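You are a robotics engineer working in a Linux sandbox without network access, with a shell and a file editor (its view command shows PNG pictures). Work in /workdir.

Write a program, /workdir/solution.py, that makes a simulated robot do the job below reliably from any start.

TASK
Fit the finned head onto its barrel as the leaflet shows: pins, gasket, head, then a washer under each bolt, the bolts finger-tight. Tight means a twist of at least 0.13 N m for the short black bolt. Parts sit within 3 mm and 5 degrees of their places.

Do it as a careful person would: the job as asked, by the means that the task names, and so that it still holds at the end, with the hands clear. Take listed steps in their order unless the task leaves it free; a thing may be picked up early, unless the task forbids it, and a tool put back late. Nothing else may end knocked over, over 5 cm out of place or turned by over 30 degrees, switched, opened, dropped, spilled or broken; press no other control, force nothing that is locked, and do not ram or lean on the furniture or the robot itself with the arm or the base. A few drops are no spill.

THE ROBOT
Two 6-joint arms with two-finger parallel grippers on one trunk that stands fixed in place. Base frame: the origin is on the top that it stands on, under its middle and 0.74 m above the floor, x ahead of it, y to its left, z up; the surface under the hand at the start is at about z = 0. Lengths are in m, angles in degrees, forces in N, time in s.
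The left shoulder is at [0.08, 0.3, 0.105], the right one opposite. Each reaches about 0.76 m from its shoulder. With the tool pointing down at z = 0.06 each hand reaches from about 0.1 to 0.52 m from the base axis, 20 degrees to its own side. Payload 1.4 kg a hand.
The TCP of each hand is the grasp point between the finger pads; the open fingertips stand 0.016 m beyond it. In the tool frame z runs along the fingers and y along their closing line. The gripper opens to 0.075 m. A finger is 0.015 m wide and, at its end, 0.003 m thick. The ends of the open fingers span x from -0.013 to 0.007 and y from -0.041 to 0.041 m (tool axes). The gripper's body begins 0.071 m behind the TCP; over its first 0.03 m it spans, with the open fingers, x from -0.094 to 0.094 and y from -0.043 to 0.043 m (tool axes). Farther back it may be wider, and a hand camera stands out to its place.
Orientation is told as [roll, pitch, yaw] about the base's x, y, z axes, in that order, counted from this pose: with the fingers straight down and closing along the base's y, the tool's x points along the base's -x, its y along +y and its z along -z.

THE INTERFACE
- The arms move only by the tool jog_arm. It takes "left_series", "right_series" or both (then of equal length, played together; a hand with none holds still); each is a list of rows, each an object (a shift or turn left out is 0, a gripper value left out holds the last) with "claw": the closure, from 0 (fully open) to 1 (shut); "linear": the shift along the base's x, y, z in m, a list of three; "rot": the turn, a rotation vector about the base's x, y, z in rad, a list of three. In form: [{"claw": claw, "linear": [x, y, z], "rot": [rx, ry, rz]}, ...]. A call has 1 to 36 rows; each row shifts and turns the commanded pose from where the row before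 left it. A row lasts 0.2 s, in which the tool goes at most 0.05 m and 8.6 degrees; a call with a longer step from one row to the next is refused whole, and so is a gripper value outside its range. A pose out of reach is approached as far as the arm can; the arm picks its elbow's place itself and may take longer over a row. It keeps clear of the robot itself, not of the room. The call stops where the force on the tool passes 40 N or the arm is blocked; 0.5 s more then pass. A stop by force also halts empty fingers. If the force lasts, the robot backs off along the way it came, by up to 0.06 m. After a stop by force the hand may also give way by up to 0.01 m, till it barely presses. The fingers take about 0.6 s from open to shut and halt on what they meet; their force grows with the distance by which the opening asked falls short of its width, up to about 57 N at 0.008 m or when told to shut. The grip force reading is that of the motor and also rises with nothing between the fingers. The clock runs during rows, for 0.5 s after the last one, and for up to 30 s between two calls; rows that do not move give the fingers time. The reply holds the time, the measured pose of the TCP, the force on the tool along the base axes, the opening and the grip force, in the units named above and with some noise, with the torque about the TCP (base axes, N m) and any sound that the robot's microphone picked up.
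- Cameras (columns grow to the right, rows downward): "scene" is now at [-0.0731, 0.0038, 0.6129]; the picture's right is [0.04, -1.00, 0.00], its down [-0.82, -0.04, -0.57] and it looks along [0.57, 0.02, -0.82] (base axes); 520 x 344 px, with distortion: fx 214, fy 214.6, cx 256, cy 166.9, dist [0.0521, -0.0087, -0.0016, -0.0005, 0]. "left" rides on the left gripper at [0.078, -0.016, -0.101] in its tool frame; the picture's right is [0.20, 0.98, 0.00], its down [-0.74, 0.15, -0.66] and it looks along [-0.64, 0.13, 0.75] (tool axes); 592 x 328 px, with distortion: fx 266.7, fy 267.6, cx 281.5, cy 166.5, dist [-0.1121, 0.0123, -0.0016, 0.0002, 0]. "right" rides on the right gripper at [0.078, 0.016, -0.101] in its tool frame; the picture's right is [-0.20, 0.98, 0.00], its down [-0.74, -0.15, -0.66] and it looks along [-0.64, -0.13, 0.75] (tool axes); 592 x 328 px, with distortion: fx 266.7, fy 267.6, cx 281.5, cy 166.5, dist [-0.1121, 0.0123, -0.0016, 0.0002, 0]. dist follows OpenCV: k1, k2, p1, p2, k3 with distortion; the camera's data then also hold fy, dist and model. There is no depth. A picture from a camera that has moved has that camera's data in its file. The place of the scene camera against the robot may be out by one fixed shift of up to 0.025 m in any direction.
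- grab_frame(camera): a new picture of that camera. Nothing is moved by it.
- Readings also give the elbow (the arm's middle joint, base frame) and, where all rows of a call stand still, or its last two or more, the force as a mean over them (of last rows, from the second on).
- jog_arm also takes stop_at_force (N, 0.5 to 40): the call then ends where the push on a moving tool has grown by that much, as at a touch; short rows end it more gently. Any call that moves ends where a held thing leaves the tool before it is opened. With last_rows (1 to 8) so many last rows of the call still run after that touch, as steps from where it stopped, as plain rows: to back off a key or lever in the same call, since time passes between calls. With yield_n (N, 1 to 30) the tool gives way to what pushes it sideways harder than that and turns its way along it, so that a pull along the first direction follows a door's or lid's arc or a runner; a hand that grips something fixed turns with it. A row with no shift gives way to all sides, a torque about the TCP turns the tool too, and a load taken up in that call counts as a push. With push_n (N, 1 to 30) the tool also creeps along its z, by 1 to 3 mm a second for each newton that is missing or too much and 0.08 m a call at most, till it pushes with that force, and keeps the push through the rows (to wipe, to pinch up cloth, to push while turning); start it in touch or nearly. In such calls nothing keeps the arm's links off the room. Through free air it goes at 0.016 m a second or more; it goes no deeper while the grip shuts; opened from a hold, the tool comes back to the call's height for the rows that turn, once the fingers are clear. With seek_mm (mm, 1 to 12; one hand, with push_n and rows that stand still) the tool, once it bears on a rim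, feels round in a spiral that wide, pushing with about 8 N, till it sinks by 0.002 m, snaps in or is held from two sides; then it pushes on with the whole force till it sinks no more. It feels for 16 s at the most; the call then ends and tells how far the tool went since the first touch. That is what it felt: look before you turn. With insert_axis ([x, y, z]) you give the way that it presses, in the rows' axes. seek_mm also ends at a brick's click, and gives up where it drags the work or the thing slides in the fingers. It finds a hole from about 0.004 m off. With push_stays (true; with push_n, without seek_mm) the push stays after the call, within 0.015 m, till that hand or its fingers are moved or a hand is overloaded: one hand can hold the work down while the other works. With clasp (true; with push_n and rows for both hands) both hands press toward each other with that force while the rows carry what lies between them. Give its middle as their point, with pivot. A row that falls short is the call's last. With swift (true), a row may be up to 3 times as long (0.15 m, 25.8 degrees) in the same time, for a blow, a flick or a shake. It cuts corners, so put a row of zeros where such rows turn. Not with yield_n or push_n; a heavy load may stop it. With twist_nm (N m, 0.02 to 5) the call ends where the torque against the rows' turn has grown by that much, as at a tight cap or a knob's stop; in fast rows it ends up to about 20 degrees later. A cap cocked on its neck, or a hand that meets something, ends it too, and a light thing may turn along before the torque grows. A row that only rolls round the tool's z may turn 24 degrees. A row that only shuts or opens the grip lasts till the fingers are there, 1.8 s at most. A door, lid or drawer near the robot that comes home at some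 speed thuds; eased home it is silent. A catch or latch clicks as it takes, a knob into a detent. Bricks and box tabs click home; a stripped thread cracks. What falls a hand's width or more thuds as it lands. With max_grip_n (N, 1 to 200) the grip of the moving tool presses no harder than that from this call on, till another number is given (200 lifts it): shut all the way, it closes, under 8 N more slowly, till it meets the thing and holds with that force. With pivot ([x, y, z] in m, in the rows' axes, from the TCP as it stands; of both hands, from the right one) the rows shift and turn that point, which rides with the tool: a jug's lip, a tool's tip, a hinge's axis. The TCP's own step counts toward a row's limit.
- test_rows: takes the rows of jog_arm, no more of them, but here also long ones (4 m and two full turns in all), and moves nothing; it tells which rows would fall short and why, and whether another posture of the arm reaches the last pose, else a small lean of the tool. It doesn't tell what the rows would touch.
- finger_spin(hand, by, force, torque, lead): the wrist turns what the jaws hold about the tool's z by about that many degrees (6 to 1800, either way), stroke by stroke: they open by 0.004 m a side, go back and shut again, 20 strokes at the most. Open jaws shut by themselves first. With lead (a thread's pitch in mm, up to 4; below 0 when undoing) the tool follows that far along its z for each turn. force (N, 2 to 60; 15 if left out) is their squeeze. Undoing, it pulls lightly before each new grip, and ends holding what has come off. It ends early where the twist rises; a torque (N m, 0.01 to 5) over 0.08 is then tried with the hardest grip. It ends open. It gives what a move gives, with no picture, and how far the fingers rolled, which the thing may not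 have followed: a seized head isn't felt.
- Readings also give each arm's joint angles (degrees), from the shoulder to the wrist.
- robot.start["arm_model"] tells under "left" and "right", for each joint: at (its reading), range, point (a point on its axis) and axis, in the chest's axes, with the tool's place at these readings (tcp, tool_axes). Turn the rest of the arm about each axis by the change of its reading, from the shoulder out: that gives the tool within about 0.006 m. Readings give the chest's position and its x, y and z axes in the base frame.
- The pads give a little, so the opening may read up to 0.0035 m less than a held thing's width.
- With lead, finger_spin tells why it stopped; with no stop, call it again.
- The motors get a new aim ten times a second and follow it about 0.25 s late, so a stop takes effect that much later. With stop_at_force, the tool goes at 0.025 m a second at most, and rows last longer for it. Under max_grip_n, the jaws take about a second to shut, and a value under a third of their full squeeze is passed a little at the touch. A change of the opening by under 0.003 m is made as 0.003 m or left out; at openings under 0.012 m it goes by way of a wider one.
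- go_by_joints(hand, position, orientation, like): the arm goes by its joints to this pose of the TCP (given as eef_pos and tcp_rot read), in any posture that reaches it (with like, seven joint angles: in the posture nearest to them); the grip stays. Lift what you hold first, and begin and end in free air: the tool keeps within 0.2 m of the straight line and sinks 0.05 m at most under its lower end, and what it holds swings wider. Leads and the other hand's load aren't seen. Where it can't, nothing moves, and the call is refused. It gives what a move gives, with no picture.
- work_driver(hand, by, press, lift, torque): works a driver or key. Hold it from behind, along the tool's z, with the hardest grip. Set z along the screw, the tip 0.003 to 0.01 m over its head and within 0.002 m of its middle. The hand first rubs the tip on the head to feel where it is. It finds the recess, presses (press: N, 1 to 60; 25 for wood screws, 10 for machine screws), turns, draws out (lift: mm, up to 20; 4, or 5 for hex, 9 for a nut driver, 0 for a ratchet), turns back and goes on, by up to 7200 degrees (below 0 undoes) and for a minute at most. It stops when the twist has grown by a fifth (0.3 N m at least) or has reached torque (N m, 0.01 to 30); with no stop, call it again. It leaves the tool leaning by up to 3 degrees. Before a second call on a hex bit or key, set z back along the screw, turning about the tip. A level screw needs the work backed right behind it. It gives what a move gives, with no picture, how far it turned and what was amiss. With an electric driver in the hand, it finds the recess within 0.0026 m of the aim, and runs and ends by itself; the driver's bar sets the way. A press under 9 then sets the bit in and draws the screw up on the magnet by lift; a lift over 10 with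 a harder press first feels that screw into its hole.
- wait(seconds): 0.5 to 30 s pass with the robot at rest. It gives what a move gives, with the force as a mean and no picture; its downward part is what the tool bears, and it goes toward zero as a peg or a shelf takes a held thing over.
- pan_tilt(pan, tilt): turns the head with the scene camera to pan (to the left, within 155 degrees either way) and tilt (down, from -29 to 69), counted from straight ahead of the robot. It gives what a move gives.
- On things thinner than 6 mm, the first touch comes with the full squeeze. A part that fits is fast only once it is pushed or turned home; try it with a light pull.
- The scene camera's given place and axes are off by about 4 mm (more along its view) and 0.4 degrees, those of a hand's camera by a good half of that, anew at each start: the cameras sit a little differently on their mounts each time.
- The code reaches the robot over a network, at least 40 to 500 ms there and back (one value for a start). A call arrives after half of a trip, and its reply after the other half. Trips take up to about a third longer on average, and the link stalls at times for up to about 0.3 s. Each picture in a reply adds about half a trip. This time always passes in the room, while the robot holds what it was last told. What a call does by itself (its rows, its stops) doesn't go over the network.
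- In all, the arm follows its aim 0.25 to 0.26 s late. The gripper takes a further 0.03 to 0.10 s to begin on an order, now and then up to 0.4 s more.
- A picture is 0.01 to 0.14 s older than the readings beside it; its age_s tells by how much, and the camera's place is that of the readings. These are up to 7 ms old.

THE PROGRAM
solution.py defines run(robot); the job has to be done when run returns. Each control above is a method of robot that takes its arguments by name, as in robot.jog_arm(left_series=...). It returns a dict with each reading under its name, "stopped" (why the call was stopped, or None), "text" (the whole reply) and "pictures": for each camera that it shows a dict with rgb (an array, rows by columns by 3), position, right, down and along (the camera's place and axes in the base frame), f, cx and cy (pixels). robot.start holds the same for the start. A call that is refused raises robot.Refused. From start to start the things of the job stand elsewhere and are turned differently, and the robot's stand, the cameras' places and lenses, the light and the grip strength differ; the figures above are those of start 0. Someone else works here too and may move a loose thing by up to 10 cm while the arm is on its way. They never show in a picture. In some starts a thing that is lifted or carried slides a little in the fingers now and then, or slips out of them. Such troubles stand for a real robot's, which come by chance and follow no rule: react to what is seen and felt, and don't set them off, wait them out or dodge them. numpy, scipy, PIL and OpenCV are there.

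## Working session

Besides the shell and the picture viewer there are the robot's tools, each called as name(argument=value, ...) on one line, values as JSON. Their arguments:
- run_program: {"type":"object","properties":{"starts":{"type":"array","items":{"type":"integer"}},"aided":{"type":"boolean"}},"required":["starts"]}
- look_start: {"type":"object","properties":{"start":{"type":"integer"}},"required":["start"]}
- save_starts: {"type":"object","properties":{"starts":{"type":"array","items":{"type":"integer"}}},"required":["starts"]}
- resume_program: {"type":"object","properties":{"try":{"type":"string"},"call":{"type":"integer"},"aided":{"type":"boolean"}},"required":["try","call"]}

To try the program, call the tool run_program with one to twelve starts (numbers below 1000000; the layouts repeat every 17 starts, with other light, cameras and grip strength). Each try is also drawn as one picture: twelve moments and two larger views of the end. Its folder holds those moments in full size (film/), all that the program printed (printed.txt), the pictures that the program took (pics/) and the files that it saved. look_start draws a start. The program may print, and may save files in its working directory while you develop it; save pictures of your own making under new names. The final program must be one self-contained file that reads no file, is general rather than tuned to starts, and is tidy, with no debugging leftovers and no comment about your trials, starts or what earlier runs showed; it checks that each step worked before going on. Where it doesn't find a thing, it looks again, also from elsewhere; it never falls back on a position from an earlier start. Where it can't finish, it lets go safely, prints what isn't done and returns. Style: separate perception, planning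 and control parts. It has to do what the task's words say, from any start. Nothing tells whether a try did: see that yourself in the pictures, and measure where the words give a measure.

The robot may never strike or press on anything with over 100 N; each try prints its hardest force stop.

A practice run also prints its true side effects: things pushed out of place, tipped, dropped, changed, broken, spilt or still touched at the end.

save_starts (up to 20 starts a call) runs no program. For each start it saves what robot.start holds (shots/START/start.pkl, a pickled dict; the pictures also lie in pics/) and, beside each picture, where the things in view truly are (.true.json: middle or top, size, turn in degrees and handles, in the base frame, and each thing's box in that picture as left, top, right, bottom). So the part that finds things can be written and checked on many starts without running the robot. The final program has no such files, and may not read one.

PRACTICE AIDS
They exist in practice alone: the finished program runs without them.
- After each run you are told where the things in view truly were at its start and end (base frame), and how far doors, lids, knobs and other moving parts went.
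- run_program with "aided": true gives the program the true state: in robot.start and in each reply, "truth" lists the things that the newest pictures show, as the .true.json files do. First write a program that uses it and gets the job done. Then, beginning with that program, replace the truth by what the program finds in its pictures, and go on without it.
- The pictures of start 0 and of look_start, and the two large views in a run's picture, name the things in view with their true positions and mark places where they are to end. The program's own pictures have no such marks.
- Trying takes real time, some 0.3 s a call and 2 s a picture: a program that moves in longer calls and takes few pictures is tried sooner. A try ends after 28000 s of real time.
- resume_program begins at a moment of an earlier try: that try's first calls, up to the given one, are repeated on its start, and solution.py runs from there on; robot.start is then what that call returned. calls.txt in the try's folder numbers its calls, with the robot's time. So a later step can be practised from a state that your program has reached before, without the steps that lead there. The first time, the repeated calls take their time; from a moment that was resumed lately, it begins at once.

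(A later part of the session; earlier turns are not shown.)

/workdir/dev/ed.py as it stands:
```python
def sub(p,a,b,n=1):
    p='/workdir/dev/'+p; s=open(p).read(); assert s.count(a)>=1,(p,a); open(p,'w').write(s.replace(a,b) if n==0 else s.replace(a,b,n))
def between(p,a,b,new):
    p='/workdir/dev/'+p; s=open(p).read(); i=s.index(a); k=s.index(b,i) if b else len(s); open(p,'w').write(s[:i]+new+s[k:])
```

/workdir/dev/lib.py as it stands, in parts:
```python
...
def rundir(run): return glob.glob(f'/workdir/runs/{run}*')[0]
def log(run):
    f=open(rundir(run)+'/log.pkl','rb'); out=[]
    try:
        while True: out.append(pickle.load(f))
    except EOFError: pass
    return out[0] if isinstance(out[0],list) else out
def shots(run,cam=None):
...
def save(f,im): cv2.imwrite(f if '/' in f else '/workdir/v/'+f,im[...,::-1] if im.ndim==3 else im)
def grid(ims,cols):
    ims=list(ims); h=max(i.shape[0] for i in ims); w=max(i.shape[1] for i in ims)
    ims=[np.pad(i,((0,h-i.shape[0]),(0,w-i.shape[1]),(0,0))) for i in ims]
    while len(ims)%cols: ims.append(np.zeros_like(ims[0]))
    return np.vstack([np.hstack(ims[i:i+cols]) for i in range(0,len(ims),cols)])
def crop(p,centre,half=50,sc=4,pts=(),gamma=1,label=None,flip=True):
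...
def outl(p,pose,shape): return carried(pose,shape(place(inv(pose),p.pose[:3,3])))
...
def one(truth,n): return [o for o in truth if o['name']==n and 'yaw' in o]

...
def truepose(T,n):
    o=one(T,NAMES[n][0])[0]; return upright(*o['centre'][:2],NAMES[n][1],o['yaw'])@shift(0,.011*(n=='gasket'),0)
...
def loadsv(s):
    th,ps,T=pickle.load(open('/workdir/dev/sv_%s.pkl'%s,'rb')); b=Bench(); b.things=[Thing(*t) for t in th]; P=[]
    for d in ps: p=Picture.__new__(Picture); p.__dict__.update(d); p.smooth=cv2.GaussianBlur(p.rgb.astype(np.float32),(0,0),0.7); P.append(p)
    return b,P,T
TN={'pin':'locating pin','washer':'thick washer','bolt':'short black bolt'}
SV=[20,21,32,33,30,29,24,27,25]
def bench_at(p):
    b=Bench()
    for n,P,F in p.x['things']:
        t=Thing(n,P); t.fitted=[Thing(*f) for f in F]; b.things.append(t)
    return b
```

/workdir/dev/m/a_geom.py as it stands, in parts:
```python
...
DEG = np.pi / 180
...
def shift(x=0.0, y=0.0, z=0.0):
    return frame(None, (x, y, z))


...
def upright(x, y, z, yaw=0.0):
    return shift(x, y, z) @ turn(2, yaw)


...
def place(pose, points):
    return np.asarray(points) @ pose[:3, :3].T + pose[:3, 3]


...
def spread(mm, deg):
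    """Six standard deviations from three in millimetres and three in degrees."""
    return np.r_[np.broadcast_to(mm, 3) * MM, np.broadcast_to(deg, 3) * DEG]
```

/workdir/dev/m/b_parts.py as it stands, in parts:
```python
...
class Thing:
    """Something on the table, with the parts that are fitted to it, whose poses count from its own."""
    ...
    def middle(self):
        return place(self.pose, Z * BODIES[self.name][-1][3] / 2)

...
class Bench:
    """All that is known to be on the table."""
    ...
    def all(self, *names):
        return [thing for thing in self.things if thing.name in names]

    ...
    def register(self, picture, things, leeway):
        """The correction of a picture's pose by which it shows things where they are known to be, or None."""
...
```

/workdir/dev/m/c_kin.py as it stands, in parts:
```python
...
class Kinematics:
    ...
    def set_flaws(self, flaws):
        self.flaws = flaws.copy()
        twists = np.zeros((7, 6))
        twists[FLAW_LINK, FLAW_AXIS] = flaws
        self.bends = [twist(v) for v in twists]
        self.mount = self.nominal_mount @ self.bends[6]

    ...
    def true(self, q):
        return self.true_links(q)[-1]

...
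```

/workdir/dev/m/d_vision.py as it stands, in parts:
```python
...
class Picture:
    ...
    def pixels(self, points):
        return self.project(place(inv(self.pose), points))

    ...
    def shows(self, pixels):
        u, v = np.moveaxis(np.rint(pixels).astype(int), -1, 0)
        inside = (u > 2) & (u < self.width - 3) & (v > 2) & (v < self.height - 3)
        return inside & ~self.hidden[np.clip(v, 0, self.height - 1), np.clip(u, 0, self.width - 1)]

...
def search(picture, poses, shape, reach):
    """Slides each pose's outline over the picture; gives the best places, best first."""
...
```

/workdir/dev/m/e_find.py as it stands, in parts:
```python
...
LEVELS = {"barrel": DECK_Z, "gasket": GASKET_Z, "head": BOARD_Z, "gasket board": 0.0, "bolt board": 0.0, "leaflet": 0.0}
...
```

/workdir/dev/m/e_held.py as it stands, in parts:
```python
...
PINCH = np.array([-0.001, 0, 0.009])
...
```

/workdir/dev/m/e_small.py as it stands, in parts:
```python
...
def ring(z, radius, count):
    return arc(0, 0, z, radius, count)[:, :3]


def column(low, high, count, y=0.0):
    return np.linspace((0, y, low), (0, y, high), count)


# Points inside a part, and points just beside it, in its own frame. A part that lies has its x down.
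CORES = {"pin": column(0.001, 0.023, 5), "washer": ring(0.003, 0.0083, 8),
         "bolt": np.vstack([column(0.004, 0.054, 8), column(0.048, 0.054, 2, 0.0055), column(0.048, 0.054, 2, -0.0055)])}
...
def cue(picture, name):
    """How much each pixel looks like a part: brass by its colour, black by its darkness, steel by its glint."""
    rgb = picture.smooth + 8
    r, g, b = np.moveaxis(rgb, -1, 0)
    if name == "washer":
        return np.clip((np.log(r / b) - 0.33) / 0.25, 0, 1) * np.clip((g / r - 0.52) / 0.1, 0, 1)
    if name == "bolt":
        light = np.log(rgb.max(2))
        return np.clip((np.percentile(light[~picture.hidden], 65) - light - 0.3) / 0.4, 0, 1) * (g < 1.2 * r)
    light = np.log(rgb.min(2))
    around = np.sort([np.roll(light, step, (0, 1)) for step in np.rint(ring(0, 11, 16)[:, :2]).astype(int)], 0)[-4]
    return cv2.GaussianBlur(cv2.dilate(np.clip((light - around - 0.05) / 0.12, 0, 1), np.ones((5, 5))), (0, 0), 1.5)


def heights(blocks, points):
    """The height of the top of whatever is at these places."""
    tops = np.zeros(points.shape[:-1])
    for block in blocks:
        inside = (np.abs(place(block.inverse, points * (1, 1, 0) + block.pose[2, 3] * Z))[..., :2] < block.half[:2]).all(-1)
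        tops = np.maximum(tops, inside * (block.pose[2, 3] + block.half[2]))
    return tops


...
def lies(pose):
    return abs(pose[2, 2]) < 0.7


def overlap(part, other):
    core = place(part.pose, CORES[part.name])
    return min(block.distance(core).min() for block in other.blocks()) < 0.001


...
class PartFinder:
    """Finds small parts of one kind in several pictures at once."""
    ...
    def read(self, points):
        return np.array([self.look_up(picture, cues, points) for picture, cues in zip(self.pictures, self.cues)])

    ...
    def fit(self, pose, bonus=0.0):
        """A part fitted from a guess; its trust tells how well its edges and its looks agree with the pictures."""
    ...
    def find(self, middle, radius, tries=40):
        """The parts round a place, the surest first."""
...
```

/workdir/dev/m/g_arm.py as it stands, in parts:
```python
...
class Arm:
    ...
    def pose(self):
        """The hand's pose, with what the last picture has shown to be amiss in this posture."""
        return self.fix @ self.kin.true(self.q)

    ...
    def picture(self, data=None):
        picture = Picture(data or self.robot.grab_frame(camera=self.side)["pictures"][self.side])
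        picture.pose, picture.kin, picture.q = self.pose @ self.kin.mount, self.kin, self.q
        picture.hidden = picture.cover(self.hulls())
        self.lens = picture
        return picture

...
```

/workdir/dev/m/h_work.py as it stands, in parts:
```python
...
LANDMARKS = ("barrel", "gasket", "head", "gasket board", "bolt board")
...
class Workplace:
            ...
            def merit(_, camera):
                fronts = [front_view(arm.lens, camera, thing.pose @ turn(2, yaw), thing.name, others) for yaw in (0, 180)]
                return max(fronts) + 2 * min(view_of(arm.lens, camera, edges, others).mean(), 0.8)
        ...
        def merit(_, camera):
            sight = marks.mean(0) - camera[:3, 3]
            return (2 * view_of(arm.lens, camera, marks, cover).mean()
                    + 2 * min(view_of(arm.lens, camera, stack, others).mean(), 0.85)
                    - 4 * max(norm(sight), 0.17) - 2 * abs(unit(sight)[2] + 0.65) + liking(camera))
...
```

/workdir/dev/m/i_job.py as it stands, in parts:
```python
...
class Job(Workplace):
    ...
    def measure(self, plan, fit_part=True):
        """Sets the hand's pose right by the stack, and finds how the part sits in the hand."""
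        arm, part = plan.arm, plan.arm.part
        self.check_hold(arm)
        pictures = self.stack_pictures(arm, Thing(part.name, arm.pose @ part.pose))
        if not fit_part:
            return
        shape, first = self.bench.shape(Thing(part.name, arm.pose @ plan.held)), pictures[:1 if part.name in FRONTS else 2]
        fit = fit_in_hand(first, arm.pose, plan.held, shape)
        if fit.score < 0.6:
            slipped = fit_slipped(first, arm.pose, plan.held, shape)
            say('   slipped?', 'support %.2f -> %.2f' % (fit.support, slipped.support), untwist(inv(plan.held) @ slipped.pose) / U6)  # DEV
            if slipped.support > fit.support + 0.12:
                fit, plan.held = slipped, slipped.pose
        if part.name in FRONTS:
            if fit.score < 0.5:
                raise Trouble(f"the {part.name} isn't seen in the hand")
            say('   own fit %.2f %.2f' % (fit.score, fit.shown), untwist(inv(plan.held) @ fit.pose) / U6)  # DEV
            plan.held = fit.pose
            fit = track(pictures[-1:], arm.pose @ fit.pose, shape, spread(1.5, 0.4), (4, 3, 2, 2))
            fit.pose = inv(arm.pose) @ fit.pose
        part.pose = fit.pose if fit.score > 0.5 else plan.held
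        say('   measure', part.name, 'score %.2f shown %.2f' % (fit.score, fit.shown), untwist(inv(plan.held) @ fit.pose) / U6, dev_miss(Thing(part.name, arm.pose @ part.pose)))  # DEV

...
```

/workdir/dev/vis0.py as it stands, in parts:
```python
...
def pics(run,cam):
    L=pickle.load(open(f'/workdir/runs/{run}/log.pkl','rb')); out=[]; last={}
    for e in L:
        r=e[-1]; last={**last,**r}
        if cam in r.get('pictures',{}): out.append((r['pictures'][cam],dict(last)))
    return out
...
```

```bash
cd /workdir/dev; f(){ awk -v a=$2 -v b=$3 '/^\[[0-9]/{n=substr($1,2)+0} n>=a&&n<=b' ../runs/041_start$1/out.txt | sed 's/ c[0-9]*\]/]/; s/  */ /g' | cut -c1-160 | grep -E "pin|grip"; echo; }; f 44 40 108; f 46 40 125; f 41 40 100; for s in 35 36 37 38 39 40 42 43 47; do echo -n "$s: "; grep -h "candidate pin" ../runs/041_start$s/out.txt | head -3 | sed 's/.*candidate pin//; s/  */ /g' | tr '\n' ';'; echo; done
```

```text
[52 125s] candidate pin 0.88 [265.99 259.53 20.17] {vs true [0.6 0.2 0.1] tilt 0}
[52 125s] candidate pin 0.87 [249.84 281.86 20.27] {vs true [0.5 0.6 0.2] tilt 0}
[55 144s] ===== 0 pin 0
[55 144s] PLAN pin left cost 0.3 at [265.99 259.53 20.17] tilt 15 -> 15
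[57 148s] look pin trust 0.68 [ 0.24 -0.31 0.02] {vs true [1.1 0.2 0.2] tilt 0}
[59 150s] look pin trust 0.84 [ 0.02 0.15 -0.21] {vs true [ 1.1 0.4 -0. ] tilt 0}
[61 155s] at grip [ 0.53 -0.13 0.2 0. -0.01 0.13] F [0.1 0.5 0.2]
[62 157s] gripped 0.0088
[68 169s] measure pin score 0.54 shown 0.35 [-0.63 0.28 1.29 0.13 0.24 -0.07] {vs true [0.1 0.5 1.6] tilt 1}
[79 186s] inspect pin score 0.62 shown 1.00 [-0.42 0.28 2.01 -0.14 0.01 0. ] {vs true [-0.4 0.3 2. ] tilt 0}
[84 202s] inspect pin score 0.59 shown 0.80 [-0.26 0.12 0.75 -0.16 0.08 0. ] {vs true [-0.2 0.2 0.8] tilt 0}
[85 204s] ===== 1 pin 1
[85 204s] PLAN pin left cost 0.4 at [249.84 281.86 20.27] tilt 5 -> 5
[87 209s] look pin trust 0.58 [-6.99 1.41 -7.73] {vs true [-6.3 2.3 -7.5] tilt 0}
[87 209s] PLAN pin left cost 5.5 detour at [242.85 283.27 12.54] tilt -12 -> -12
[89 228s] look pin trust 0.68 [-0.09 -0.32 0.06] {vs true [-6.3 1.9 -7.4] tilt 0}
[91 231s] look pin trust 0.77 [-0.06 0.03 -0.15] {vs true [-6.4 2. -7.6] tilt 0}
[98 244s] at grip [ 0.02 0.12 1.35 -0.1 1.09 -0.01] F [0.1 0.5 3.9]
[99 246s] gripped 0.0088
[108 269s] PLAN pin left cost 2.6 at [178.97 201.63 5. ] tilt -38 -> 52

[52 120s] candidate pin 0.70 [280.33 264.83 20.36] {vs true [-1.5 0.6 0.4] tilt 0}
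[52 120s] candidate pin 0.62 [457.69 267.19 20.06] {vs true [-1.1 0.9 0.1] tilt 0}
[53 131s] ===== 0 pin 0
[53 131s] PLAN pin left cost 0.3 at [280.33 264.83 20.36] tilt 15 -> 15
[55 134s] look pin trust 0.61 [0.06 0.07 0.07] {vs true [-1.4 0.6 0.4] tilt 0}
[57 137s] look pin trust 0.62 [-0.02 0.05 0.01] {vs true [-1.4 0.7 0.4] tilt 0}
[59 141s] at grip [ 0.49 -0.07 0.43 -0.28 0.07 -0.06] F [ 0. -0.1 -0.7]
[60 143s] gripped 0.0086
[66 156s] measure pin score 0.42 shown 0.34 [-0.59 0.16 0.53 0.08 -0.18 -0.07] {vs true [-0.5 -0.7 0.3] tilt 0}
[76 170s] inspect pin score 0.49 shown 1.00 [ 0.45 -0.43 -1.09 0.06 0.25 0. ] {vs true [-0.2 -0.1 -1.1] tilt 0}
[77 171s] ===== 1 pin 1
[77 171s] PLAN pin left cost 0.1 at [457.69 267.19 20.06] tilt 25 -> 25
[79 176s] look pin trust 0.54 [ 7.12 -0.71 -7.32] {vs true [ 6. 0.2 -7.2] tilt 0}
[79 176s] PLAN pin left cost 8.0 detour at [464.81 266.48 12.75] tilt 20 -> 20
[81 193s] look pin trust 0.76 [-0.95 0.91 0.06] {vs true [ 5.1 1.1 -7.2] tilt 0}
[83 196s] look pin trust 0.74 [-0.25 -0.02 -0.31] {vs true [ 4.8 1.1 -7.5] tilt 0}
[88 204s] at grip [-0.47 0.33 1.74 -0.25 0.08 0.27] F [-1.7 0.4 3.4]
[89 206s] gripped 0.0088
[98 228s] PLAN pin left cost 2.3 at [298.24 419.47 5. ] tilt -38 -> 52
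[100 233s] look pin trust 0.68 [-0.89 -0.05 -0.08] {vs true [-3.5 7.2 -7.1] tilt 0}
[102 236s] look pin trust 0.89 [ 0.87 -5.6 7.16] {vs true [-2.6 1.6 0.1] tilt 0}
[107 245s] PLAN pin left cost 0.2 at [298.23 413.81 12.08] tilt 15 -> 15
[109 251s] look pin trust 0.65 [ 4.61 -0.04 -6.87] {vs true [ 2. 1.5 -6.8] tilt 0}
[109 251s] PLAN pin left cost 4.8 at [302.84 413.77 5.21] tilt 46 -> -45
[111 264s] look pin trust 0.61 [-3.28 -0.73 6.8 ] {vs true [-1.2 0.8 0. ] tilt 0}
[111 264s] PLAN pin left cost 0.2 at [299.56 413.04 12. ] tilt 15 -> 15
[113 268s] look pin trust 0.76 [-0.36 -0.3 -0.01] {vs true [-1.6 0.5 0. ] tilt 0}
[115 271s] look pin trust 0.78 [-0.12 0.16 -0.08] {vs true [-1.7 0.6 -0.1] tilt 0}
[117 275s] at grip [ 0.71 -0.21 -0.49 0.26 0.2 -0.36] F [-0.7 0.1 0. ]
[118 277s] gripped 0.0086
[125 289s] measure pin score 0.54 shown 0.19 [ 0.23 -0.14 0.82 -0.11 -0.08 0. ] {vs true [ 0.9 -0.6 0.4] tilt 1}

[52 125s] candidate pin 0.90 [182.11 231.74 20.12] {vs true [1.9 1.1 0. ] tilt 0}
[52 125s] candidate pin 0.83 [327.13 410.91 11.96] {vs true [ 3.9 -0.8 -0.1] tilt 0}
[55 143s] ===== 0 pin 0
[55 143s] PLAN pin left cost 0.1 at [327.13 410.91 11.96] tilt 25 -> 25
[57 147s] look pin trust 0.67 [20.24 -0.93 -6.89] {vs true [24.4 -2. -7. ] tilt 0}
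[57 147s] PLAN pin left cost 0.7 at [182.11 231.74 20.12] tilt 5 -> 5
[59 153s] look pin trust 0.57 [-0.48 0.29 0.02] {vs true [1.6 1. 0.1] tilt 0}
[61 156s] look pin trust 0.66 [-0.09 0.06 -0.04] {vs true [1.5 1.1 0. ] tilt 0}
[63 161s] at grip [-0.5 -0.45 -0.38 0.31 0.33 -0.12] F [ 0.5 0.6 -0.2]
[64 162s] gripped 0.0087
[70 177s] measure pin score 0.70 shown 0.22 [-0.54 0.04 0.66 -0.01 0.03 0. ] {vs true [ 0.2 -1.2 0.7] tilt 1}
[80 191s] inspect pin score 0.68 shown 1.00 [-0.11 -0.54 0.41 0.06 0.11 0. ] {vs true [ 0.3 -0.9 0.4] tilt 0}
[81 193s] ===== 1 pin 1
trying again, because no grip reaches the pin
trying again, because no grip reaches the pin
trying again, because no grip reaches the pin
trying again, because no grip reaches the pin
trying again, because no grip reaches the pin
 raise Trouble(f"no grip reaches the {name}")
<run_path>.Trouble: no grip reaches the pin

35:  0.75 [458.33 247.1 20.55] {vs true [ 1.8 -0.9 0.5] tilt 0}; 0.66 [410.3 154.81 20.37] {vs true [-46.3 -93.1 0.3] tilt 0};
36:  0.89 [348.38 439.11 12.24] {vs true [-2.5 0.8 0.1] tilt 0}; 0.86 [418.95 356.11 20.39] {vs true [-2. 0.8 0.3] tilt 0};
37:  0.79 [349.24 482.81 11.99] {vs true [ 1.6 -0. -0.2] tilt 0}; 0.72 [333.9 435.29 20.15] {vs true [ 1.2 0.5 -0.1] tilt 0};
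38:  0.81 [399.51 313.15 20.35] {vs true [-0.9 0.6 0.2] tilt 0}; 0.65 [394.44 197.03 12.07] L {vs true [ 0. 1.5 -1.1] tilt 90};
39:  0.94 [292.67 270.73 20.22] {vs true [-1.9 0. 0.2] tilt 0}; 0.81 [433.61 348.17 20.38] {vs true [-2.9 1.5 0.4] tilt 0};
40:  1.00 [304.49 176.27 20.37] {vs true [0.1 0.5 0.7] tilt 0}; 0.79 [372.7 199.67 20.21] {vs true [ 0.4 -0.1 0.5] tilt 0};
42:  0.85 [181.8 336.37 20.05] {vs true [-1.4 0. -0.1] tilt 0}; 0.72 [354.78 293.29 20.2 ] {vs true [-1.4 -0. 0. ] tilt 0};
43:  0.76 [172.86 372.29 20.13] {vs true [1. 0.7 0.1] tilt 0}; 0.71 [350.75 339.81 19.93] {vs true [ 0.9 -0.8 -0.1] tilt 0};
47:  0.91 [296.01 213.58 20.03] {vs true [0.4 1. 0. ] tilt 0}; 0.82 [443.21 204.32 20.51] {vs true [ 0.6 -0.3 0.5] tilt 0};
```

```bash
cd /workdir/dev; rm -f ../v/a.png; cat > t1.py <<'E'
from lib import *
ims=[]
for run,n,at in (('041_start44',87,(.2498,.2819,.02)),('041_start46',79,(.4577,.2672,.02)),('041_start41',57,(.327,.411,.012)),('041_start46',109,(.298,.4138,.012))):
    p=[p for p in shots(run,'left') if p.n==n][0]; b=bench_at(p)
    c=b.register(p,b.all(*LANDMARKS),spread(.8,.2)); p.pose=c@p.pose
    part=min(b.all('pin'),key=lambda t:norm(t.middle-at)); F=PartFinder('pin',[p],b)
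    f=F.fit(part.pose); g=F.find(part.middle,.021,8)
    print(run,'prior %.2f merit %.2f'%(f.trust,F.merit(f.pose[None])[0]),[('%.2f %.2f'%(x.trust,F.merit(x.pose[None])[0]),lies(x.pose),((x.middle-part.middle)*1e3).round()) for x in g[:3]])
    ims+=[crop(p,part.middle,(42,32),5),crop(p,part.middle,(42,32),5,[outl(p,f.pose,pin_outline),outl(p,g[0].pose,pin_outline)])]
save('a.png',grid([ims[i] for i in (0,2,4,6,1,3,5,7)],4))
E
python3 t1.py
```

```text
041_start44 prior 0.41 merit 0.07 [('0.58 0.70', np.True_, array([-7.,  1., -8.])), ('0.49 0.62', np.True_, array([17.,  3., -7.]))]
041_start46 prior 0.38 merit 0.10 [('0.54 0.42', np.True_, array([ 7., -1., -7.])), ('0.32 0.16', np.False_, array([-17.,   1.,  16.])), ('0.08 0.00', np.True_, array([-15., -20.,  -7.]))]
041_start41 prior 0.50 merit 0.40 [('0.67 0.70', np.True_, array([20., -1., -7.])), ('0.52 0.64', np.True_, array([-20., -11.,   1.])), ('0.51 0.66', np.False_, array([-2., -1.,  0.]))]
041_start46 prior 0.49 merit 0.10 [('0.65 0.67', np.True_, array([ 5., -0., -7.]))]
```

View /workdir/v/a.png

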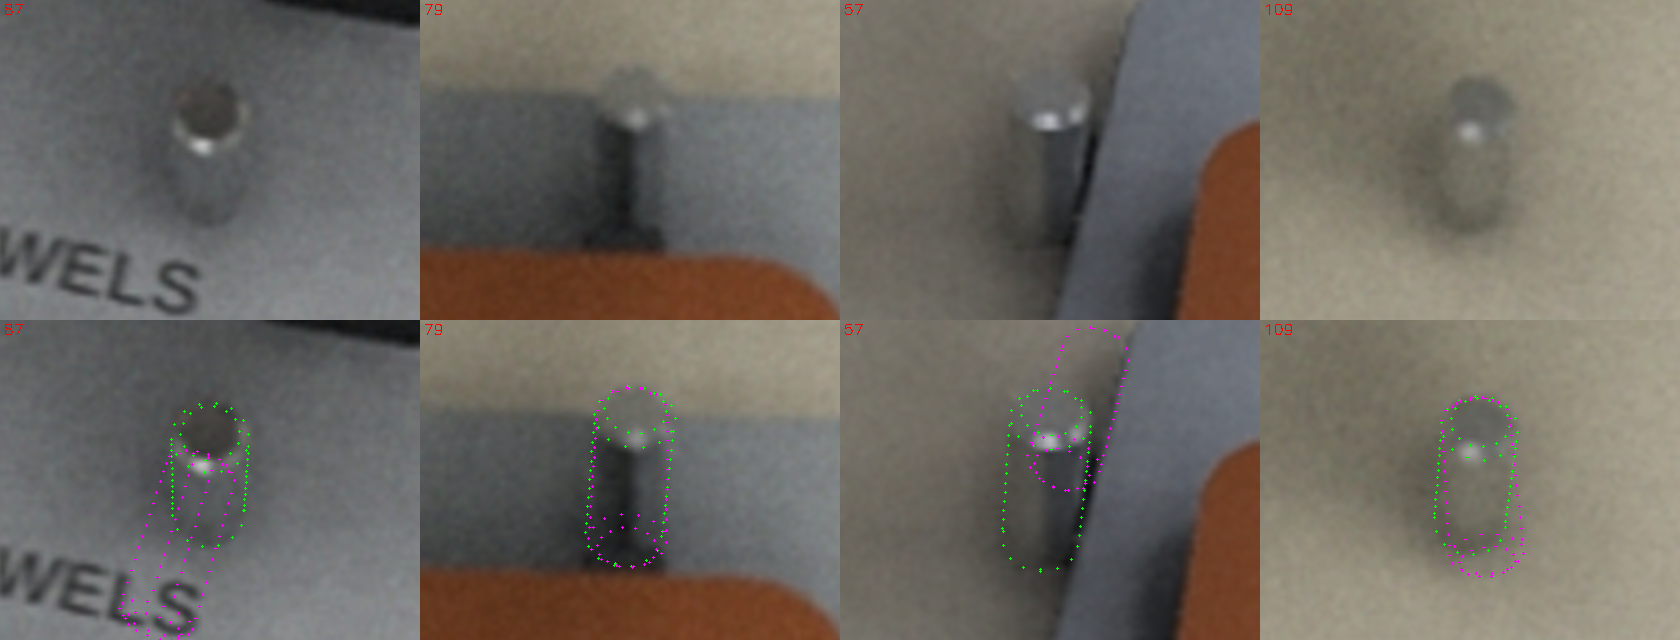

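```bash
cd /workdir/dev; cat l9.py; cat prep.py; ls ../runs | tr '\n' ' '; nproc; free -g | head -2; du -sh ../runs
```

```text
exec(open('lib.py').read())
for s in SV:
    b,P0,T=loadsv(s); parts=[]
    for name in ('washer','bolt','pin'):
        t0=time.time(); board=b['gasket board' if name=='pin' else 'bolt board']
        P=[p for p in P0 if (p.cam=='left')==(name=='pin')]
        F=PartFinder(name,P,b); R=F.find(board.pose[:3,3],.26); C=np.array([o['centre'] for o in one(T,TN[name])]); out=[]
        for f in R[:len(C)+2]:
            d=norm(C-f.middle,axis=1); out.append('%.2f%s%s'%(f.trust,'L' if lies(f.pose) else 'S',' <%.1f>'%(d.min()*1e3) if d.min()<.012 else ''))
        print(s,name,'%.1fs'%(time.time()-t0),'  '.join(out)); b.things+=R[:len(C)]
    pickle.dump([(t.name,t.pose) for t in b.things],open('bench_%d.pkl'%s,'wb'))
exec(open('lib.py').read())
out={}
for run in (sys.argv[1:] or SURV):
    w,pics,T=replay(run); b=w.bench
    for p in pics['left']+pics['right']: b.register(p,b.all(*LANDMARKS)); p.__dict__.pop('directions',None)
    o=np.array([[*b[n].pose[:2,3],*truepose(T,n)[:2,3]] for n in LANDMARKS]); a,t=o[:,:2]@(1,1j),o[:,2:]@(1,1j)
    r=np.angle(((t-t.mean())*(a-a.mean()).conj()).sum()); d=t.mean()-a.mean()*np.exp(1j*r); W=upright(d.real,d.imag,0,r/DEG)
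    for p in pics['left']+pics['right']: p.pose=W@p.pose; del p.smooth,p.kin
    for t in b.things: t.pose=W@t.pose
    b['leaflet'].pose=truepose(things(int(run.split('start')[1])%17),'leaflet')
    pickle.dump(([(t.name,t.pose) for t in b.things],[vars(p) for p in pics['left']+pics['right']],T),open('/workdir/dev/sv_%s.pkl'%run.split('start')[1],'wb'))
002_start1 003_start0 004_start0 005_start0 005_start11 005_start7 006_start7 007_start10 008_start10 009_start2 009_start6 010_start6 011_start6 012_start12 012_start6 013_start6 014_start6 015_start6 016_start6 017_start6 018_start6 019_start6 020_start6 021_start6 022_start6 023_start17 023_start18 023_start19 023_start20 023_start21 023_start22 023_start24 023_start26 023_start27 023_start28 023_start32 023_start33 024_start20 025_start21 025_start24 025_start25 025_start27 025_start29 025_start30 025_start32 025_start33 026_start0 027_start0 028_start0 029_start0 030_start0 031_start0 032_start0 033_start0 034_start0 035_start0 036_start0 037_start0 038_start0 039_start0 040_start0 041_start35 041_start36 041_start37 041_start38 041_start39 041_start40 041_start41 041_start42 041_start43 041_start44 041_start46 041_start47 2
               total        used        free      shared  buff/cache   available
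Mem:               3           0           3           0           0           3
3.8G	../runs
```

```bash
cd /workdir/dev; df -h /workdir | tail -1; cat > prep2.py <<'E'
# survey pictures of full runs -> sv_N.pkl (true frame)
exec(open('lib.py').read())
import re
for run in sys.argv[1:]:
    n0=int(re.search(r'CHECKPOINT s0 call (\d+)',open(rundir(run)+'/out.txt').read()).group(1))
    S=[p for p in shots(run) if p.n<=n0+3]; L=[l for l in log(run)[1:] if l[3]['n']<=n0]; x=L[-1][3]
    T={}
    for l in L:
        for o in l[2].get('truth') or []:
            if 'yaw' in o: T[o['name'],tuple(o['centre'])]=o
    T=list(T.values()); b=Bench(); b.things=[Thing(n,P) for n,P,_ in x['things'] if n in LEVELS]; pics=[]
    for p in S:
        if p.cam!='scene' and 12<p.n<=n0:
            p.kin.set_flaws(x[p.cam][1]); p.pose=p.kin.true(p.q)@p.kin.mount
            c=b.register(p,b.all(*LANDMARKS),spread(1.2,.3)); p.pose=p.pose if c is None else c@p.pose
            p.__dict__.pop('directions',None); pics.append(p)
    o=np.array([[*b[n].pose[:2,3],*truepose(T,n)[:2,3]] for n in LANDMARKS]); a,t=o[:,:2]@(1,1j),o[:,2:]@(1,1j)
    r=np.angle(((t-t.mean())*(a-a.mean()).conj()).sum()); d=t.mean()-a.mean()*np.exp(1j*r); W=upright(d.real,d.imag,0,r/DEG)
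    for p in pics: p.pose=W@p.pose; del p.smooth,p.kin,p.x
    for t in b.things: t.pose=W@t.pose
    pickle.dump(([(t.name,t.pose) for t in b.things],[vars(p) for p in pics],T),open('/workdir/dev/sv_%s.pkl'%run.split('start')[1],'wb')); print(run,len(pics))
E
python3 prep2.py $(ls ../runs | grep 041_) | tr '\n' ' '; echo 'SV=[20,21,32,33,30,29,24,27,25,35,36,37,38,39,40,41,42,43,44,46,47]' >> lib.py
cat > l9p.py <<'E'
exec(open('lib.py').read())
if len(sys.argv)>1: exec(open(sys.argv[1]).read())
from multiprocessing import Pool
def job(s):
    b,P0,T=loadsv(s); name='pin'; t0=time.time(); P=[p for p in P0 if p.cam=='left']
    F=PartFinder(name,P,b); R=F.find(b['gasket board'].pose[:3,3],.26); C=np.array([o['centre'] for o in one(T,TN[name])]); out=[]; good=[];bad=[]
    for f in R[:len(C)+2]:
        d=norm(C-f.middle,axis=1); out.append('%.2f%s%s'%(f.trust,'L' if lies(f.pose) else 'S',' <%.1f>'%(d.min()*1e3) if d.min()<.012 else '')); (good if d.min()<.004 else bad).append(f.trust)
    return s,'%.1fs'%(time.time()-t0),'  '.join(out),'margin %.2f'%(min(good)-max(bad) if len(good)==len(C) else -1)
for r in Pool(2).imap(job,SV): print(*r)
E
time python3 l9p.py
```

```text
/dev/vda        252G  5.4G   76G   7% /
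041_start35 18 041_start36 18 041_start37 18 041_start38 18 041_start39 18 041_start40 19 041_start41 19 041_start42 18 041_start43 19 041_start44 19 041_start46 18 041_start47 18 20 1.5s 0.89S <1.2>  0.81S <0.8>  0.51L  0.46S <7.2> margin 0.30
21 1.7s 0.86L <1.5>  0.66S <0.5>  0.58S  0.55S margin 0.08
32 1.7s 0.93S <0.2>  0.92S <0.6>  0.48S <6.7>  0.45S margin 0.44
33 1.8s 0.99S <0.4>  0.71S <0.6>  0.44L  0.44L margin 0.26
30 1.5s 0.89S <0.9>  0.76S <0.9>  0.46L  0.39S margin 0.30
29 1.5s 0.79S <1.0>  0.79S <0.3>  0.50L  0.43L margin 0.29
24 1.6s 1.01S <0.3>  0.85S <0.4>  0.55L  0.44L margin 0.29
27 1.7s 1.03S <1.3>  0.97S <0.8>  0.50L  0.46L margin 0.46
25 1.5s 0.78S <1.5>  0.72S <0.3>  0.54L  0.48L margin 0.18
35 1.7s 0.74S <0.6>  0.72S <0.8>  0.58S  0.55L margin 0.14
36 1.6s 0.88S <0.9>  0.85S <0.5>  0.47L  0.45L margin 0.38
37 1.4s 0.78S <0.5>  0.59L  0.50L  0.50L margin -1.00
38 2.0s 0.81S <0.4>  0.61L <0.9>  0.44L  0.43L margin 0.16
39 1.6s 0.94S <0.5>  0.80S <0.7>  0.53L  0.53L margin 0.26
40 1.8s 0.99S <0.8>  0.78S <0.6>  0.56L  0.47L margin 0.22
41 1.7s 0.91S <0.3>  0.81S <0.2>  0.57L  0.47L margin 0.25
42 1.9s 0.85S <0.8>  0.72S <0.5>  0.46L  0.45L margin 0.26
43 1.6s 0.76S <0.7>  0.71S <0.3>  0.52L  0.46L margin 0.19
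44 1.7s 0.90S <0.3>  0.90S <0.6>  0.44L  0.43L margin 0.46
46 1.8s 0.70S <1.1>  0.63S <0.7>  0.51L  0.47L margin 0.13
47 1.6s 0.91S <0.7>  0.83S <0.5>  0.48L  0.44S <6.3> margin 0.35
real	0m18.776s
user	0m34.593s
sys	0m1.108s
```

```bash
cd /workdir/dev; rm -f ../v/a.png; cat > t1.py <<'E'
from lib import *
ims=[]
for s in (37,35,46,21):
    b,P0,T=loadsv(s); P=[p for p in P0 if p.cam=='left']; F=PartFinder('pin',P,b); R=F.find(b['gasket board'].pose[:3,3],.26)
    C=one(T,TN['pin']); parts=[]
    for o in C:
        if o['tilt']<45: parts.append(F.fit(shift(*(np.array(o['centre'])-.012*Z))))
    CC=np.array([o['centre'] for o in C]); parts=sorted(parts,key=lambda p:p.trust)[:1]+[f for f in R if norm(CC-f.middle,axis=1).min()>.012][:1]
    for f in parts:
        Q=[p for p in P if norm(f.middle-p.pose[:3,3])<.4 and p.shows(p.pixels(f.middle))]
        print(s,'trust %.2f merit %.2f'%(f.trust,F.merit(f.pose[None])[0]),len(Q),f.middle*1e3,lies(f.pose))
        row=[crop(p,f.middle,22,4,[outl(p,f.pose,pin_outline)[::3]],label='%d %.2f'%(s,f.trust)) for p in Q[:9]]
        ims+=row+[row[0]*0]*(9-len(row))
save('a.png',grid(ims,9))
E
python3 t1.py
```

```text
37 trust 0.68 merit 0.04 4 [334.1  435.41  20.22] False
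37 trust 0.59 merit 0.53 2 [199.73 391.51  12.49] True
35 trust 0.73 merit 0.30 4 [403.55 157.67  20.52] False
35 trust 0.58 merit 0.38 4 [341.42  62.91  13.07] False
46 trust 0.60 merit 0.15 5 [449.04 263.57  20.18] False
46 trust 0.51 merit 0.46 5 [417.18 332.03  27.86] True
21 trust 0.64 merit 0.56 2 [390.83 311.07  20.33] False
21 trust 0.58 merit 0.75 4 [276.4   -9.5   23.91] False
```

View /workdir/v/a.png

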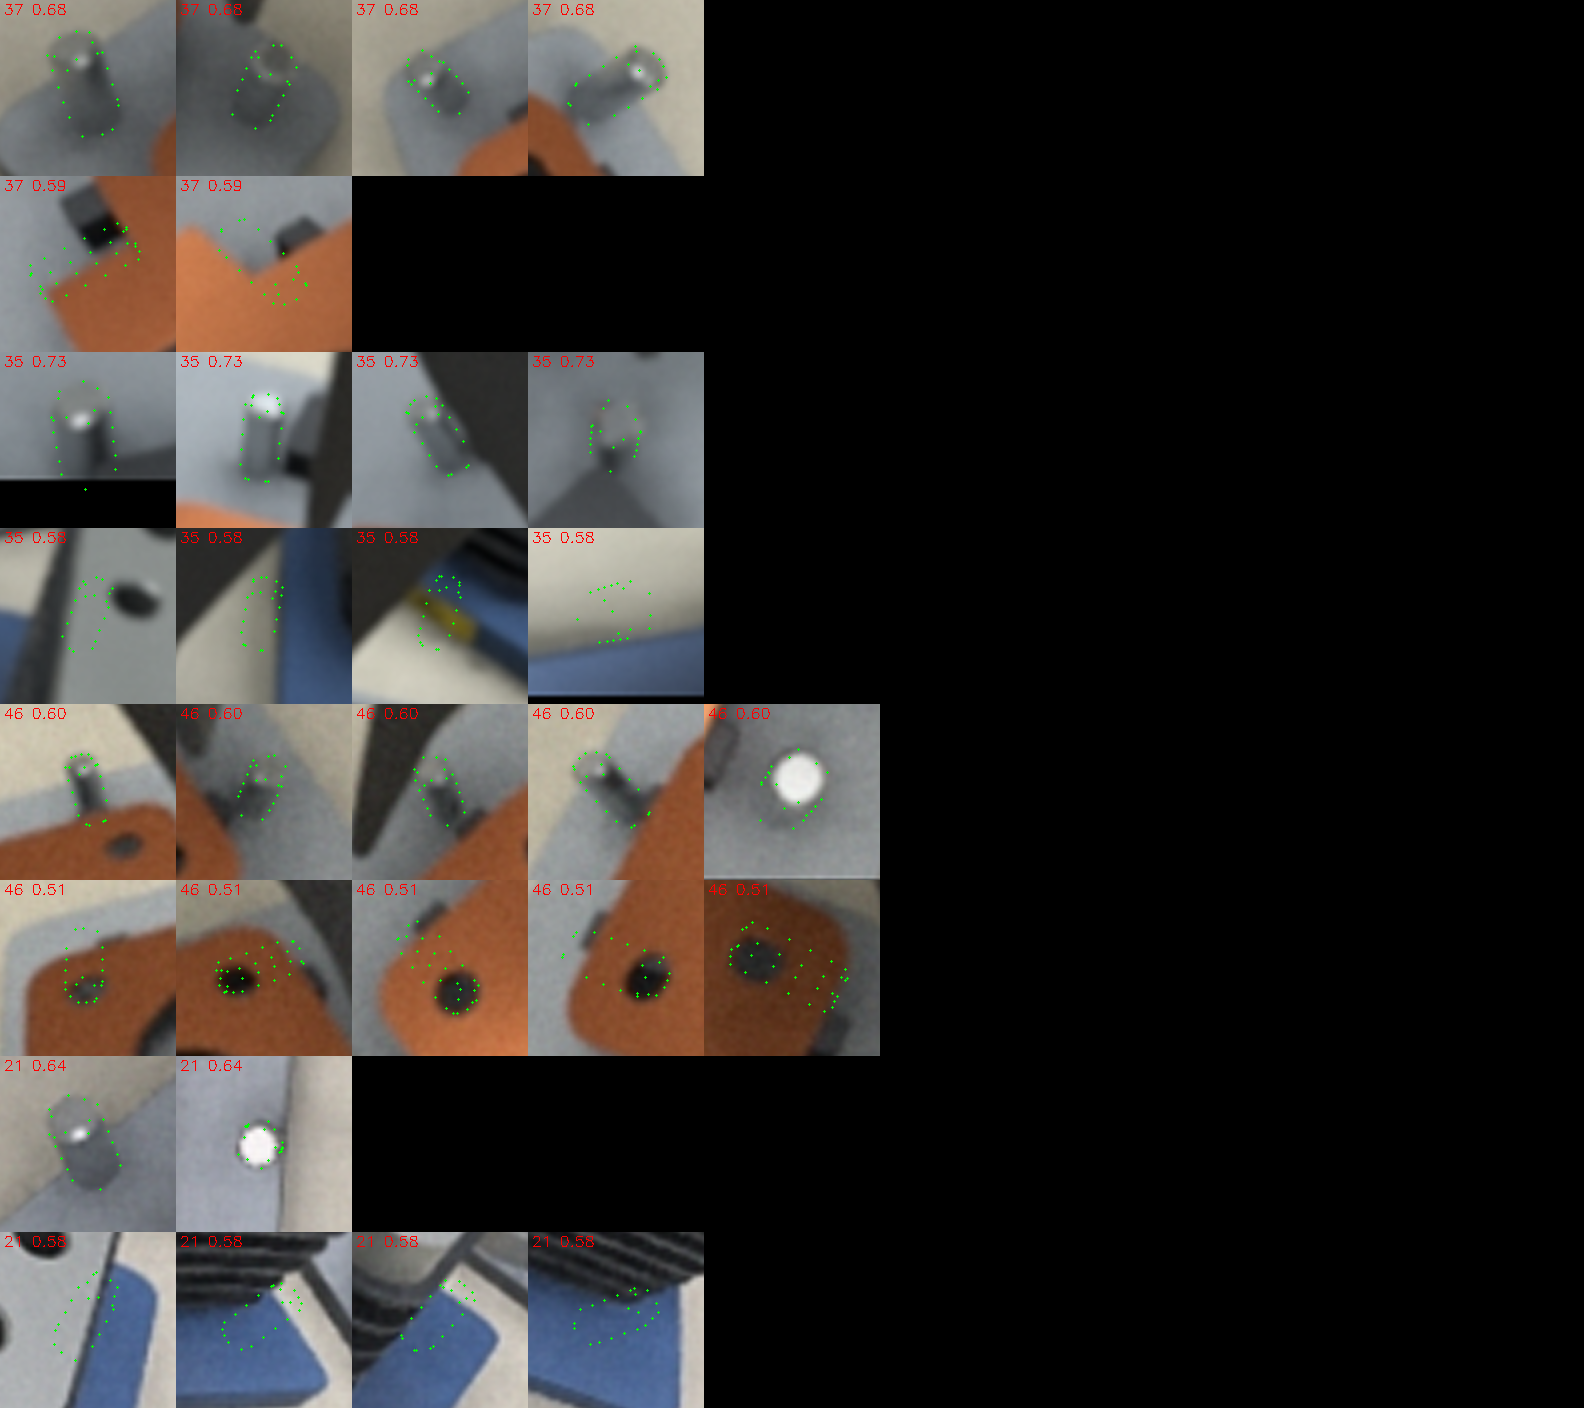

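```bash
cd /workdir/dev; cat > v_a.py <<'E'
import os
R1,K1,T0,T1,DIL,RING=eval(os.environ.get('V','(4,1,0.03,0.12,5,0.004)'))
_cue=cue
def cue(picture,name):
    if name!='pin': return _cue(picture,name)
    light=np.log((picture.smooth+8).min(2))
    def over(radius,rank): return light-np.sort([np.roll(light, step, (0, 1)) for step in np.rint(ring(0, radius, 16)[:, :2]).astype(int)], 0)[-rank]
    glint=np.maximum(over(R1,K1),over(11,2)-0.1)
    return cv2.GaussianBlur(cv2.dilate(np.clip((glint-T0)/T1,0,1),np.ones((DIL,DIL))),(0,0),1.2)
CORES['pin']=np.vstack([column(0.001,0.023,5),ring(0.001,RING,6),ring(0.023,RING,6)])
E
for V in "(4,1,0.03,0.12,5,0.0035)" "(4,3,0.05,0.12,5,0.0035)" "(5,2,0.03,0.1,3,0.0035)"; do echo $V; V=$V python3 l9p.py v_a.py | awk '{printf "%s:%s ", $1, $NF}'; echo; done
```

```text
(4,1,0.03,0.12,5,0.0035)
20:0.41 21:0.34 32:0.40 33:-1.00 30:0.39 29:0.40 24:0.43 27:0.57 25:0.40 35:0.39 36:0.55 37:0.42 38:0.25 39:0.50 40:0.40 41:0.36 42:0.37 43:0.21 44:0.53 46:0.18 47:0.47 
(4,3,0.05,0.12,5,0.0035)
20:0.42 21:0.35 32:0.40 33:-1.00 30:0.38 29:0.32 24:0.50 27:0.48 25:0.36 35:0.40 36:0.54 37:0.38 38:0.23 39:0.46 40:0.31 41:0.34 42:0.31 43:0.21 44:0.48 46:0.21 47:0.59 
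(5,2,0.03,0.1,3,0.0035)
20:0.48 21:0.38 32:0.44 33:0.31 30:0.30 29:0.38 24:0.49 27:0.58 25:0.34 35:0.34 36:0.50 37:0.36 38:0.18 39:0.38 40:0.39 41:0.45 42:0.35 43:0.27 44:0.58 46:0.15 47:0.51 
```

```bash
cd /workdir/dev; V="(4,1,0.03,0.12,5,0.0035)" python3 l9p.py v_a.py | grep -E "^(33|38|43|46|30|41) "; for V in "(4,1,0.02,0.08,3,0.0035)" "(3.5,1,0.02,0.07,3,0.004)"; do echo $V; V=$V python3 l9p.py v_a.py | awk '{printf "%s:%s ", $1, $NF}'; echo; done
```

```text
33 1.9s 1.00S <0.4>  0.44L  0.40L  0.38L margin -1.00
30 1.8s 1.03S <1.3>  0.83S <0.9>  0.43S  0.43L margin 0.39
38 1.9s 0.97S <0.5>  0.66L <1.5>  0.40L  0.38S margin 0.25
41 1.7s 0.93S <0.2>  0.89S <0.3>  0.53L  0.46S margin 0.36
43 1.7s 0.96S <0.7>  0.80S <0.3>  0.59L <10.3>  0.47L margin 0.21
46 2.1s 0.78S <1.1>  0.67S <0.7>  0.49L  0.48L margin 0.18
(4,1,0.02,0.08,3,0.0035)
20:0.51 21:0.29 32:0.42 33:0.30 30:0.40 29:0.40 24:0.53 27:0.59 25:0.38 35:0.36 36:0.55 37:0.40 38:0.25 39:0.48 40:0.33 41:0.44 42:0.40 43:0.24 44:0.55 46:0.20 47:0.54 
(3.5,1,0.02,0.07,3,0.004)
20:0.53 21:0.34 32:0.42 33:0.29 30:0.42 29:0.44 24:0.46 27:0.54 25:0.29 35:0.34 36:0.47 37:0.32 38:0.23 39:0.49 40:0.36 41:0.39 42:0.35 43:0.26 44:0.48 46:0.24 47:0.53 
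```

```bash
cd /workdir/dev; cat ed.py; cat > e6.py <<'E'
from ed import *
between('m/e_small.py','''    light = np.log(rgb.min(2))
''','''def heights(''','''    light = np.log(rgb.min(2))
    near, far = (np.sort([np.roll(light, step, (0, 1)) for step in np.rint(ring(0, radius, 16)[:, :2]).astype(int)], 0)
                 for radius in (4, 11))
    glint = light - np.minimum(near[-1] + 0.02, far[-2] + 0.12)
    return cv2.GaussianBlur(cv2.dilate(np.clip(glint / 0.08, 0, 1), np.ones((3, 3))), (0, 0), 1.2)


''')
sub('m/e_small.py','''CORES = {"pin": column(0.001, 0.023, 5), "washer": ring(0.003, 0.0083, 8),''','''CORES = {"pin": np.vstack([column(0.001, 0.023, 5), ring(0.001, 0.0035, 6), ring(0.023, 0.0035, 6)]),
         "washer": ring(0.003, 0.0083, 8),''')
E
python3 e6.py; sed -n 26,48p m/e_small.py
cat > l16.py <<'E'
# close looks: trust of the prior, and of empty places
exec(open('lib.py').read())
import re
from multiprocessing import Pool
def job(run):
    out=[]; txt=open(rundir(run)+'/out.txt').read(); looks=[(int(n),name) for n,name in re.findall(r'\[(\d+) [^\]]*\]\s+look (pin|washer|bolt)',txt)]
    S={p.n:p for p in shots(run) if p.n in dict(looks)}; last=None
    for n,name in looks:
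        p=S[n]; b=bench_at(p); c=b.register(p,b.all(*LANDMARKS),spread(.8,.2)); p.pose=p.pose if c is None else c@p.pose
        part=min(b.all(name),key=lambda t:norm((t.middle-place(p.tool,PINCH))[:2])); 
        if part.middle[2]>.08: continue
        P=[last,p] if last is not None and last.n==n-2 and len(out) and out[-1][2]==1 else [p]; last=p
        F=PartFinder(name,P,b); f=F.fit(part.pose); null=[]
        for d in ring(0,.028,6):
            q=shift(*d)@part.pose; t=Thing(name,q)
            if any(overlap(t,o) for o in b.all(name)) or abs(heights(F.ground,t.middle[None])-heights(F.ground,part.middle[None]))[0]>.002: continue
            g=F.fit(q)
            if not any(overlap(g,o) for o in b.all(name)): null.append(g.trust)
        out.append((run[-2:],n,len(P),name,f.trust,norm(f.middle-part.middle)*1e3,null,bool(lies(part.pose))))
    return out
R=sum(Pool(2).map(job,sorted(r.split('/')[-1] for r in glob.glob('../runs/041*'))),[])
for name in ('pin','washer','bolt'):
    for k in (1,2):
        A=[r for r in R if r[3]==name and r[2]==k]; t=np.sort([r[4] for r in A]); nu=np.sort(sum((r[6] for r in A),[]))
        print(name,k,len(A),'true',t[:8],'null',len(nu),nu[-8:],'moved',np.sort([r[5] for r in A])[-4:],[(r[0],r[1]) for r in sorted(A,key=lambda r:r[4])[:4]])
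E
python3 l16.py
```

```text
def sub(p,a,b,n=1):
    p='/workdir/dev/'+p; s=open(p).read(); assert s.count(a)>=1,(p,a); open(p,'w').write(s.replace(a,b) if n==0 else s.replace(a,b,n))
def between(p,a,b,new):
    p='/workdir/dev/'+p; s=open(p).read(); i=s.index(a); k=s.index(b,i) if b else len(s); open(p,'w').write(s[:i]+new+s[k:])
         "bolt": (np.r_[np.linspace(0.002, 0.041, 8), 0.0457, 0.055], np.r_[np.full(8, 0.0047), 0.0103, 0.0083], 0.036)}
RACK_HOLES = {"pin": ("gasket board", [(0.07, -0.025), (0.07, 0.02)]),
              "bolt": ("bolt board", [(x, 0.075) for x in (-0.075, -0.025, 0.025, 0.075)])}


def cue(picture, name):
    """How much each pixel looks like a part: brass by its colour, black by its darkness, steel by its glint."""
    rgb = picture.smooth + 8
    r, g, b = np.moveaxis(rgb, -1, 0)
    if name == "washer":
        return np.clip((np.log(r / b) - 0.33) / 0.25, 0, 1) * np.clip((g / r - 0.52) / 0.1, 0, 1)
    if name == "bolt":
        light = np.log(rgb.max(2))
        return np.clip((np.percentile(light[~picture.hidden], 65) - light - 0.3) / 0.4, 0, 1) * (g < 1.2 * r)
    light = np.log(rgb.min(2))
    near, far = (np.sort([np.roll(light, step, (0, 1)) for step in np.rint(ring(0, radius, 16)[:, :2]).astype(int)], 0)
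                 for radius in (4, 11))
    glint = light - np.minimum(near[-1] + 0.02, far[-2] + 0.12)
    return cv2.GaussianBlur(cv2.dilate(np.clip(glint / 0.08, 0, 1), np.ones((3, 3))), (0, 0), 1.2)


def heights(blocks, points):
    """The height of the top of whatever is at these places."""
pin 1 32 true [0.27 0.48 0.49 0.49 0.49 0.51 0.52 0.52] null 140 [0.2  0.2  0.21 0.24 0.26 0.26 0.3  0.33] moved [0.98 1.09 1.17 1.2 ] [('44', 145), ('42', 84), ('46', 83), ('44', 110)]
pin 2 29 true [0.47 0.5  0.53 0.53 0.54 0.55 0.56 0.6 ] null 131 [0.17 0.18 0.18 0.19 0.21 0.25 0.33 0.44] moved [0.79 0.86 1.52 2.01] [('46', 57), ('44', 112), ('46', 111), ('46', 81)]
washer 1 28 true [0.87 0.91 0.91 0.91 0.92 0.92 0.92 0.92] null 0 [] moved [0.73 0.78 0.79 0.8 ] [('42', 225), ('35', 186), ('35', 232), ('35', 166)]
washer 2 28 true [1.05 1.06 1.07 1.07 1.08 1.08 1.08 1.09] null 0 [] moved [0.77 0.83 0.84 0.86] [('35', 234), ('47', 173), ('42', 203), ('42', 227)]
bolt 1 29 true [0.26 0.42 0.42 0.42 0.45 0.62 0.68 0.69] null 103 [0.16 0.16 0.17 0.17 0.18 0.18 0.2  0.24] moved [1.63 2.07 2.75 2.86] [('47', 251), ('39', 286), ('42', 260), ('42', 342)]
bolt 2 28 true [0.52 0.53 0.58 0.6  0.65 0.72 0.75 0.76] null 101 [0.16 0.17 0.18 0.18 0.18 0.19 0.2  0.25] moved [0.73 0.79 1.14 1.41] [('42', 262), ('39', 316), ('39', 288), ('42', 344)]
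```

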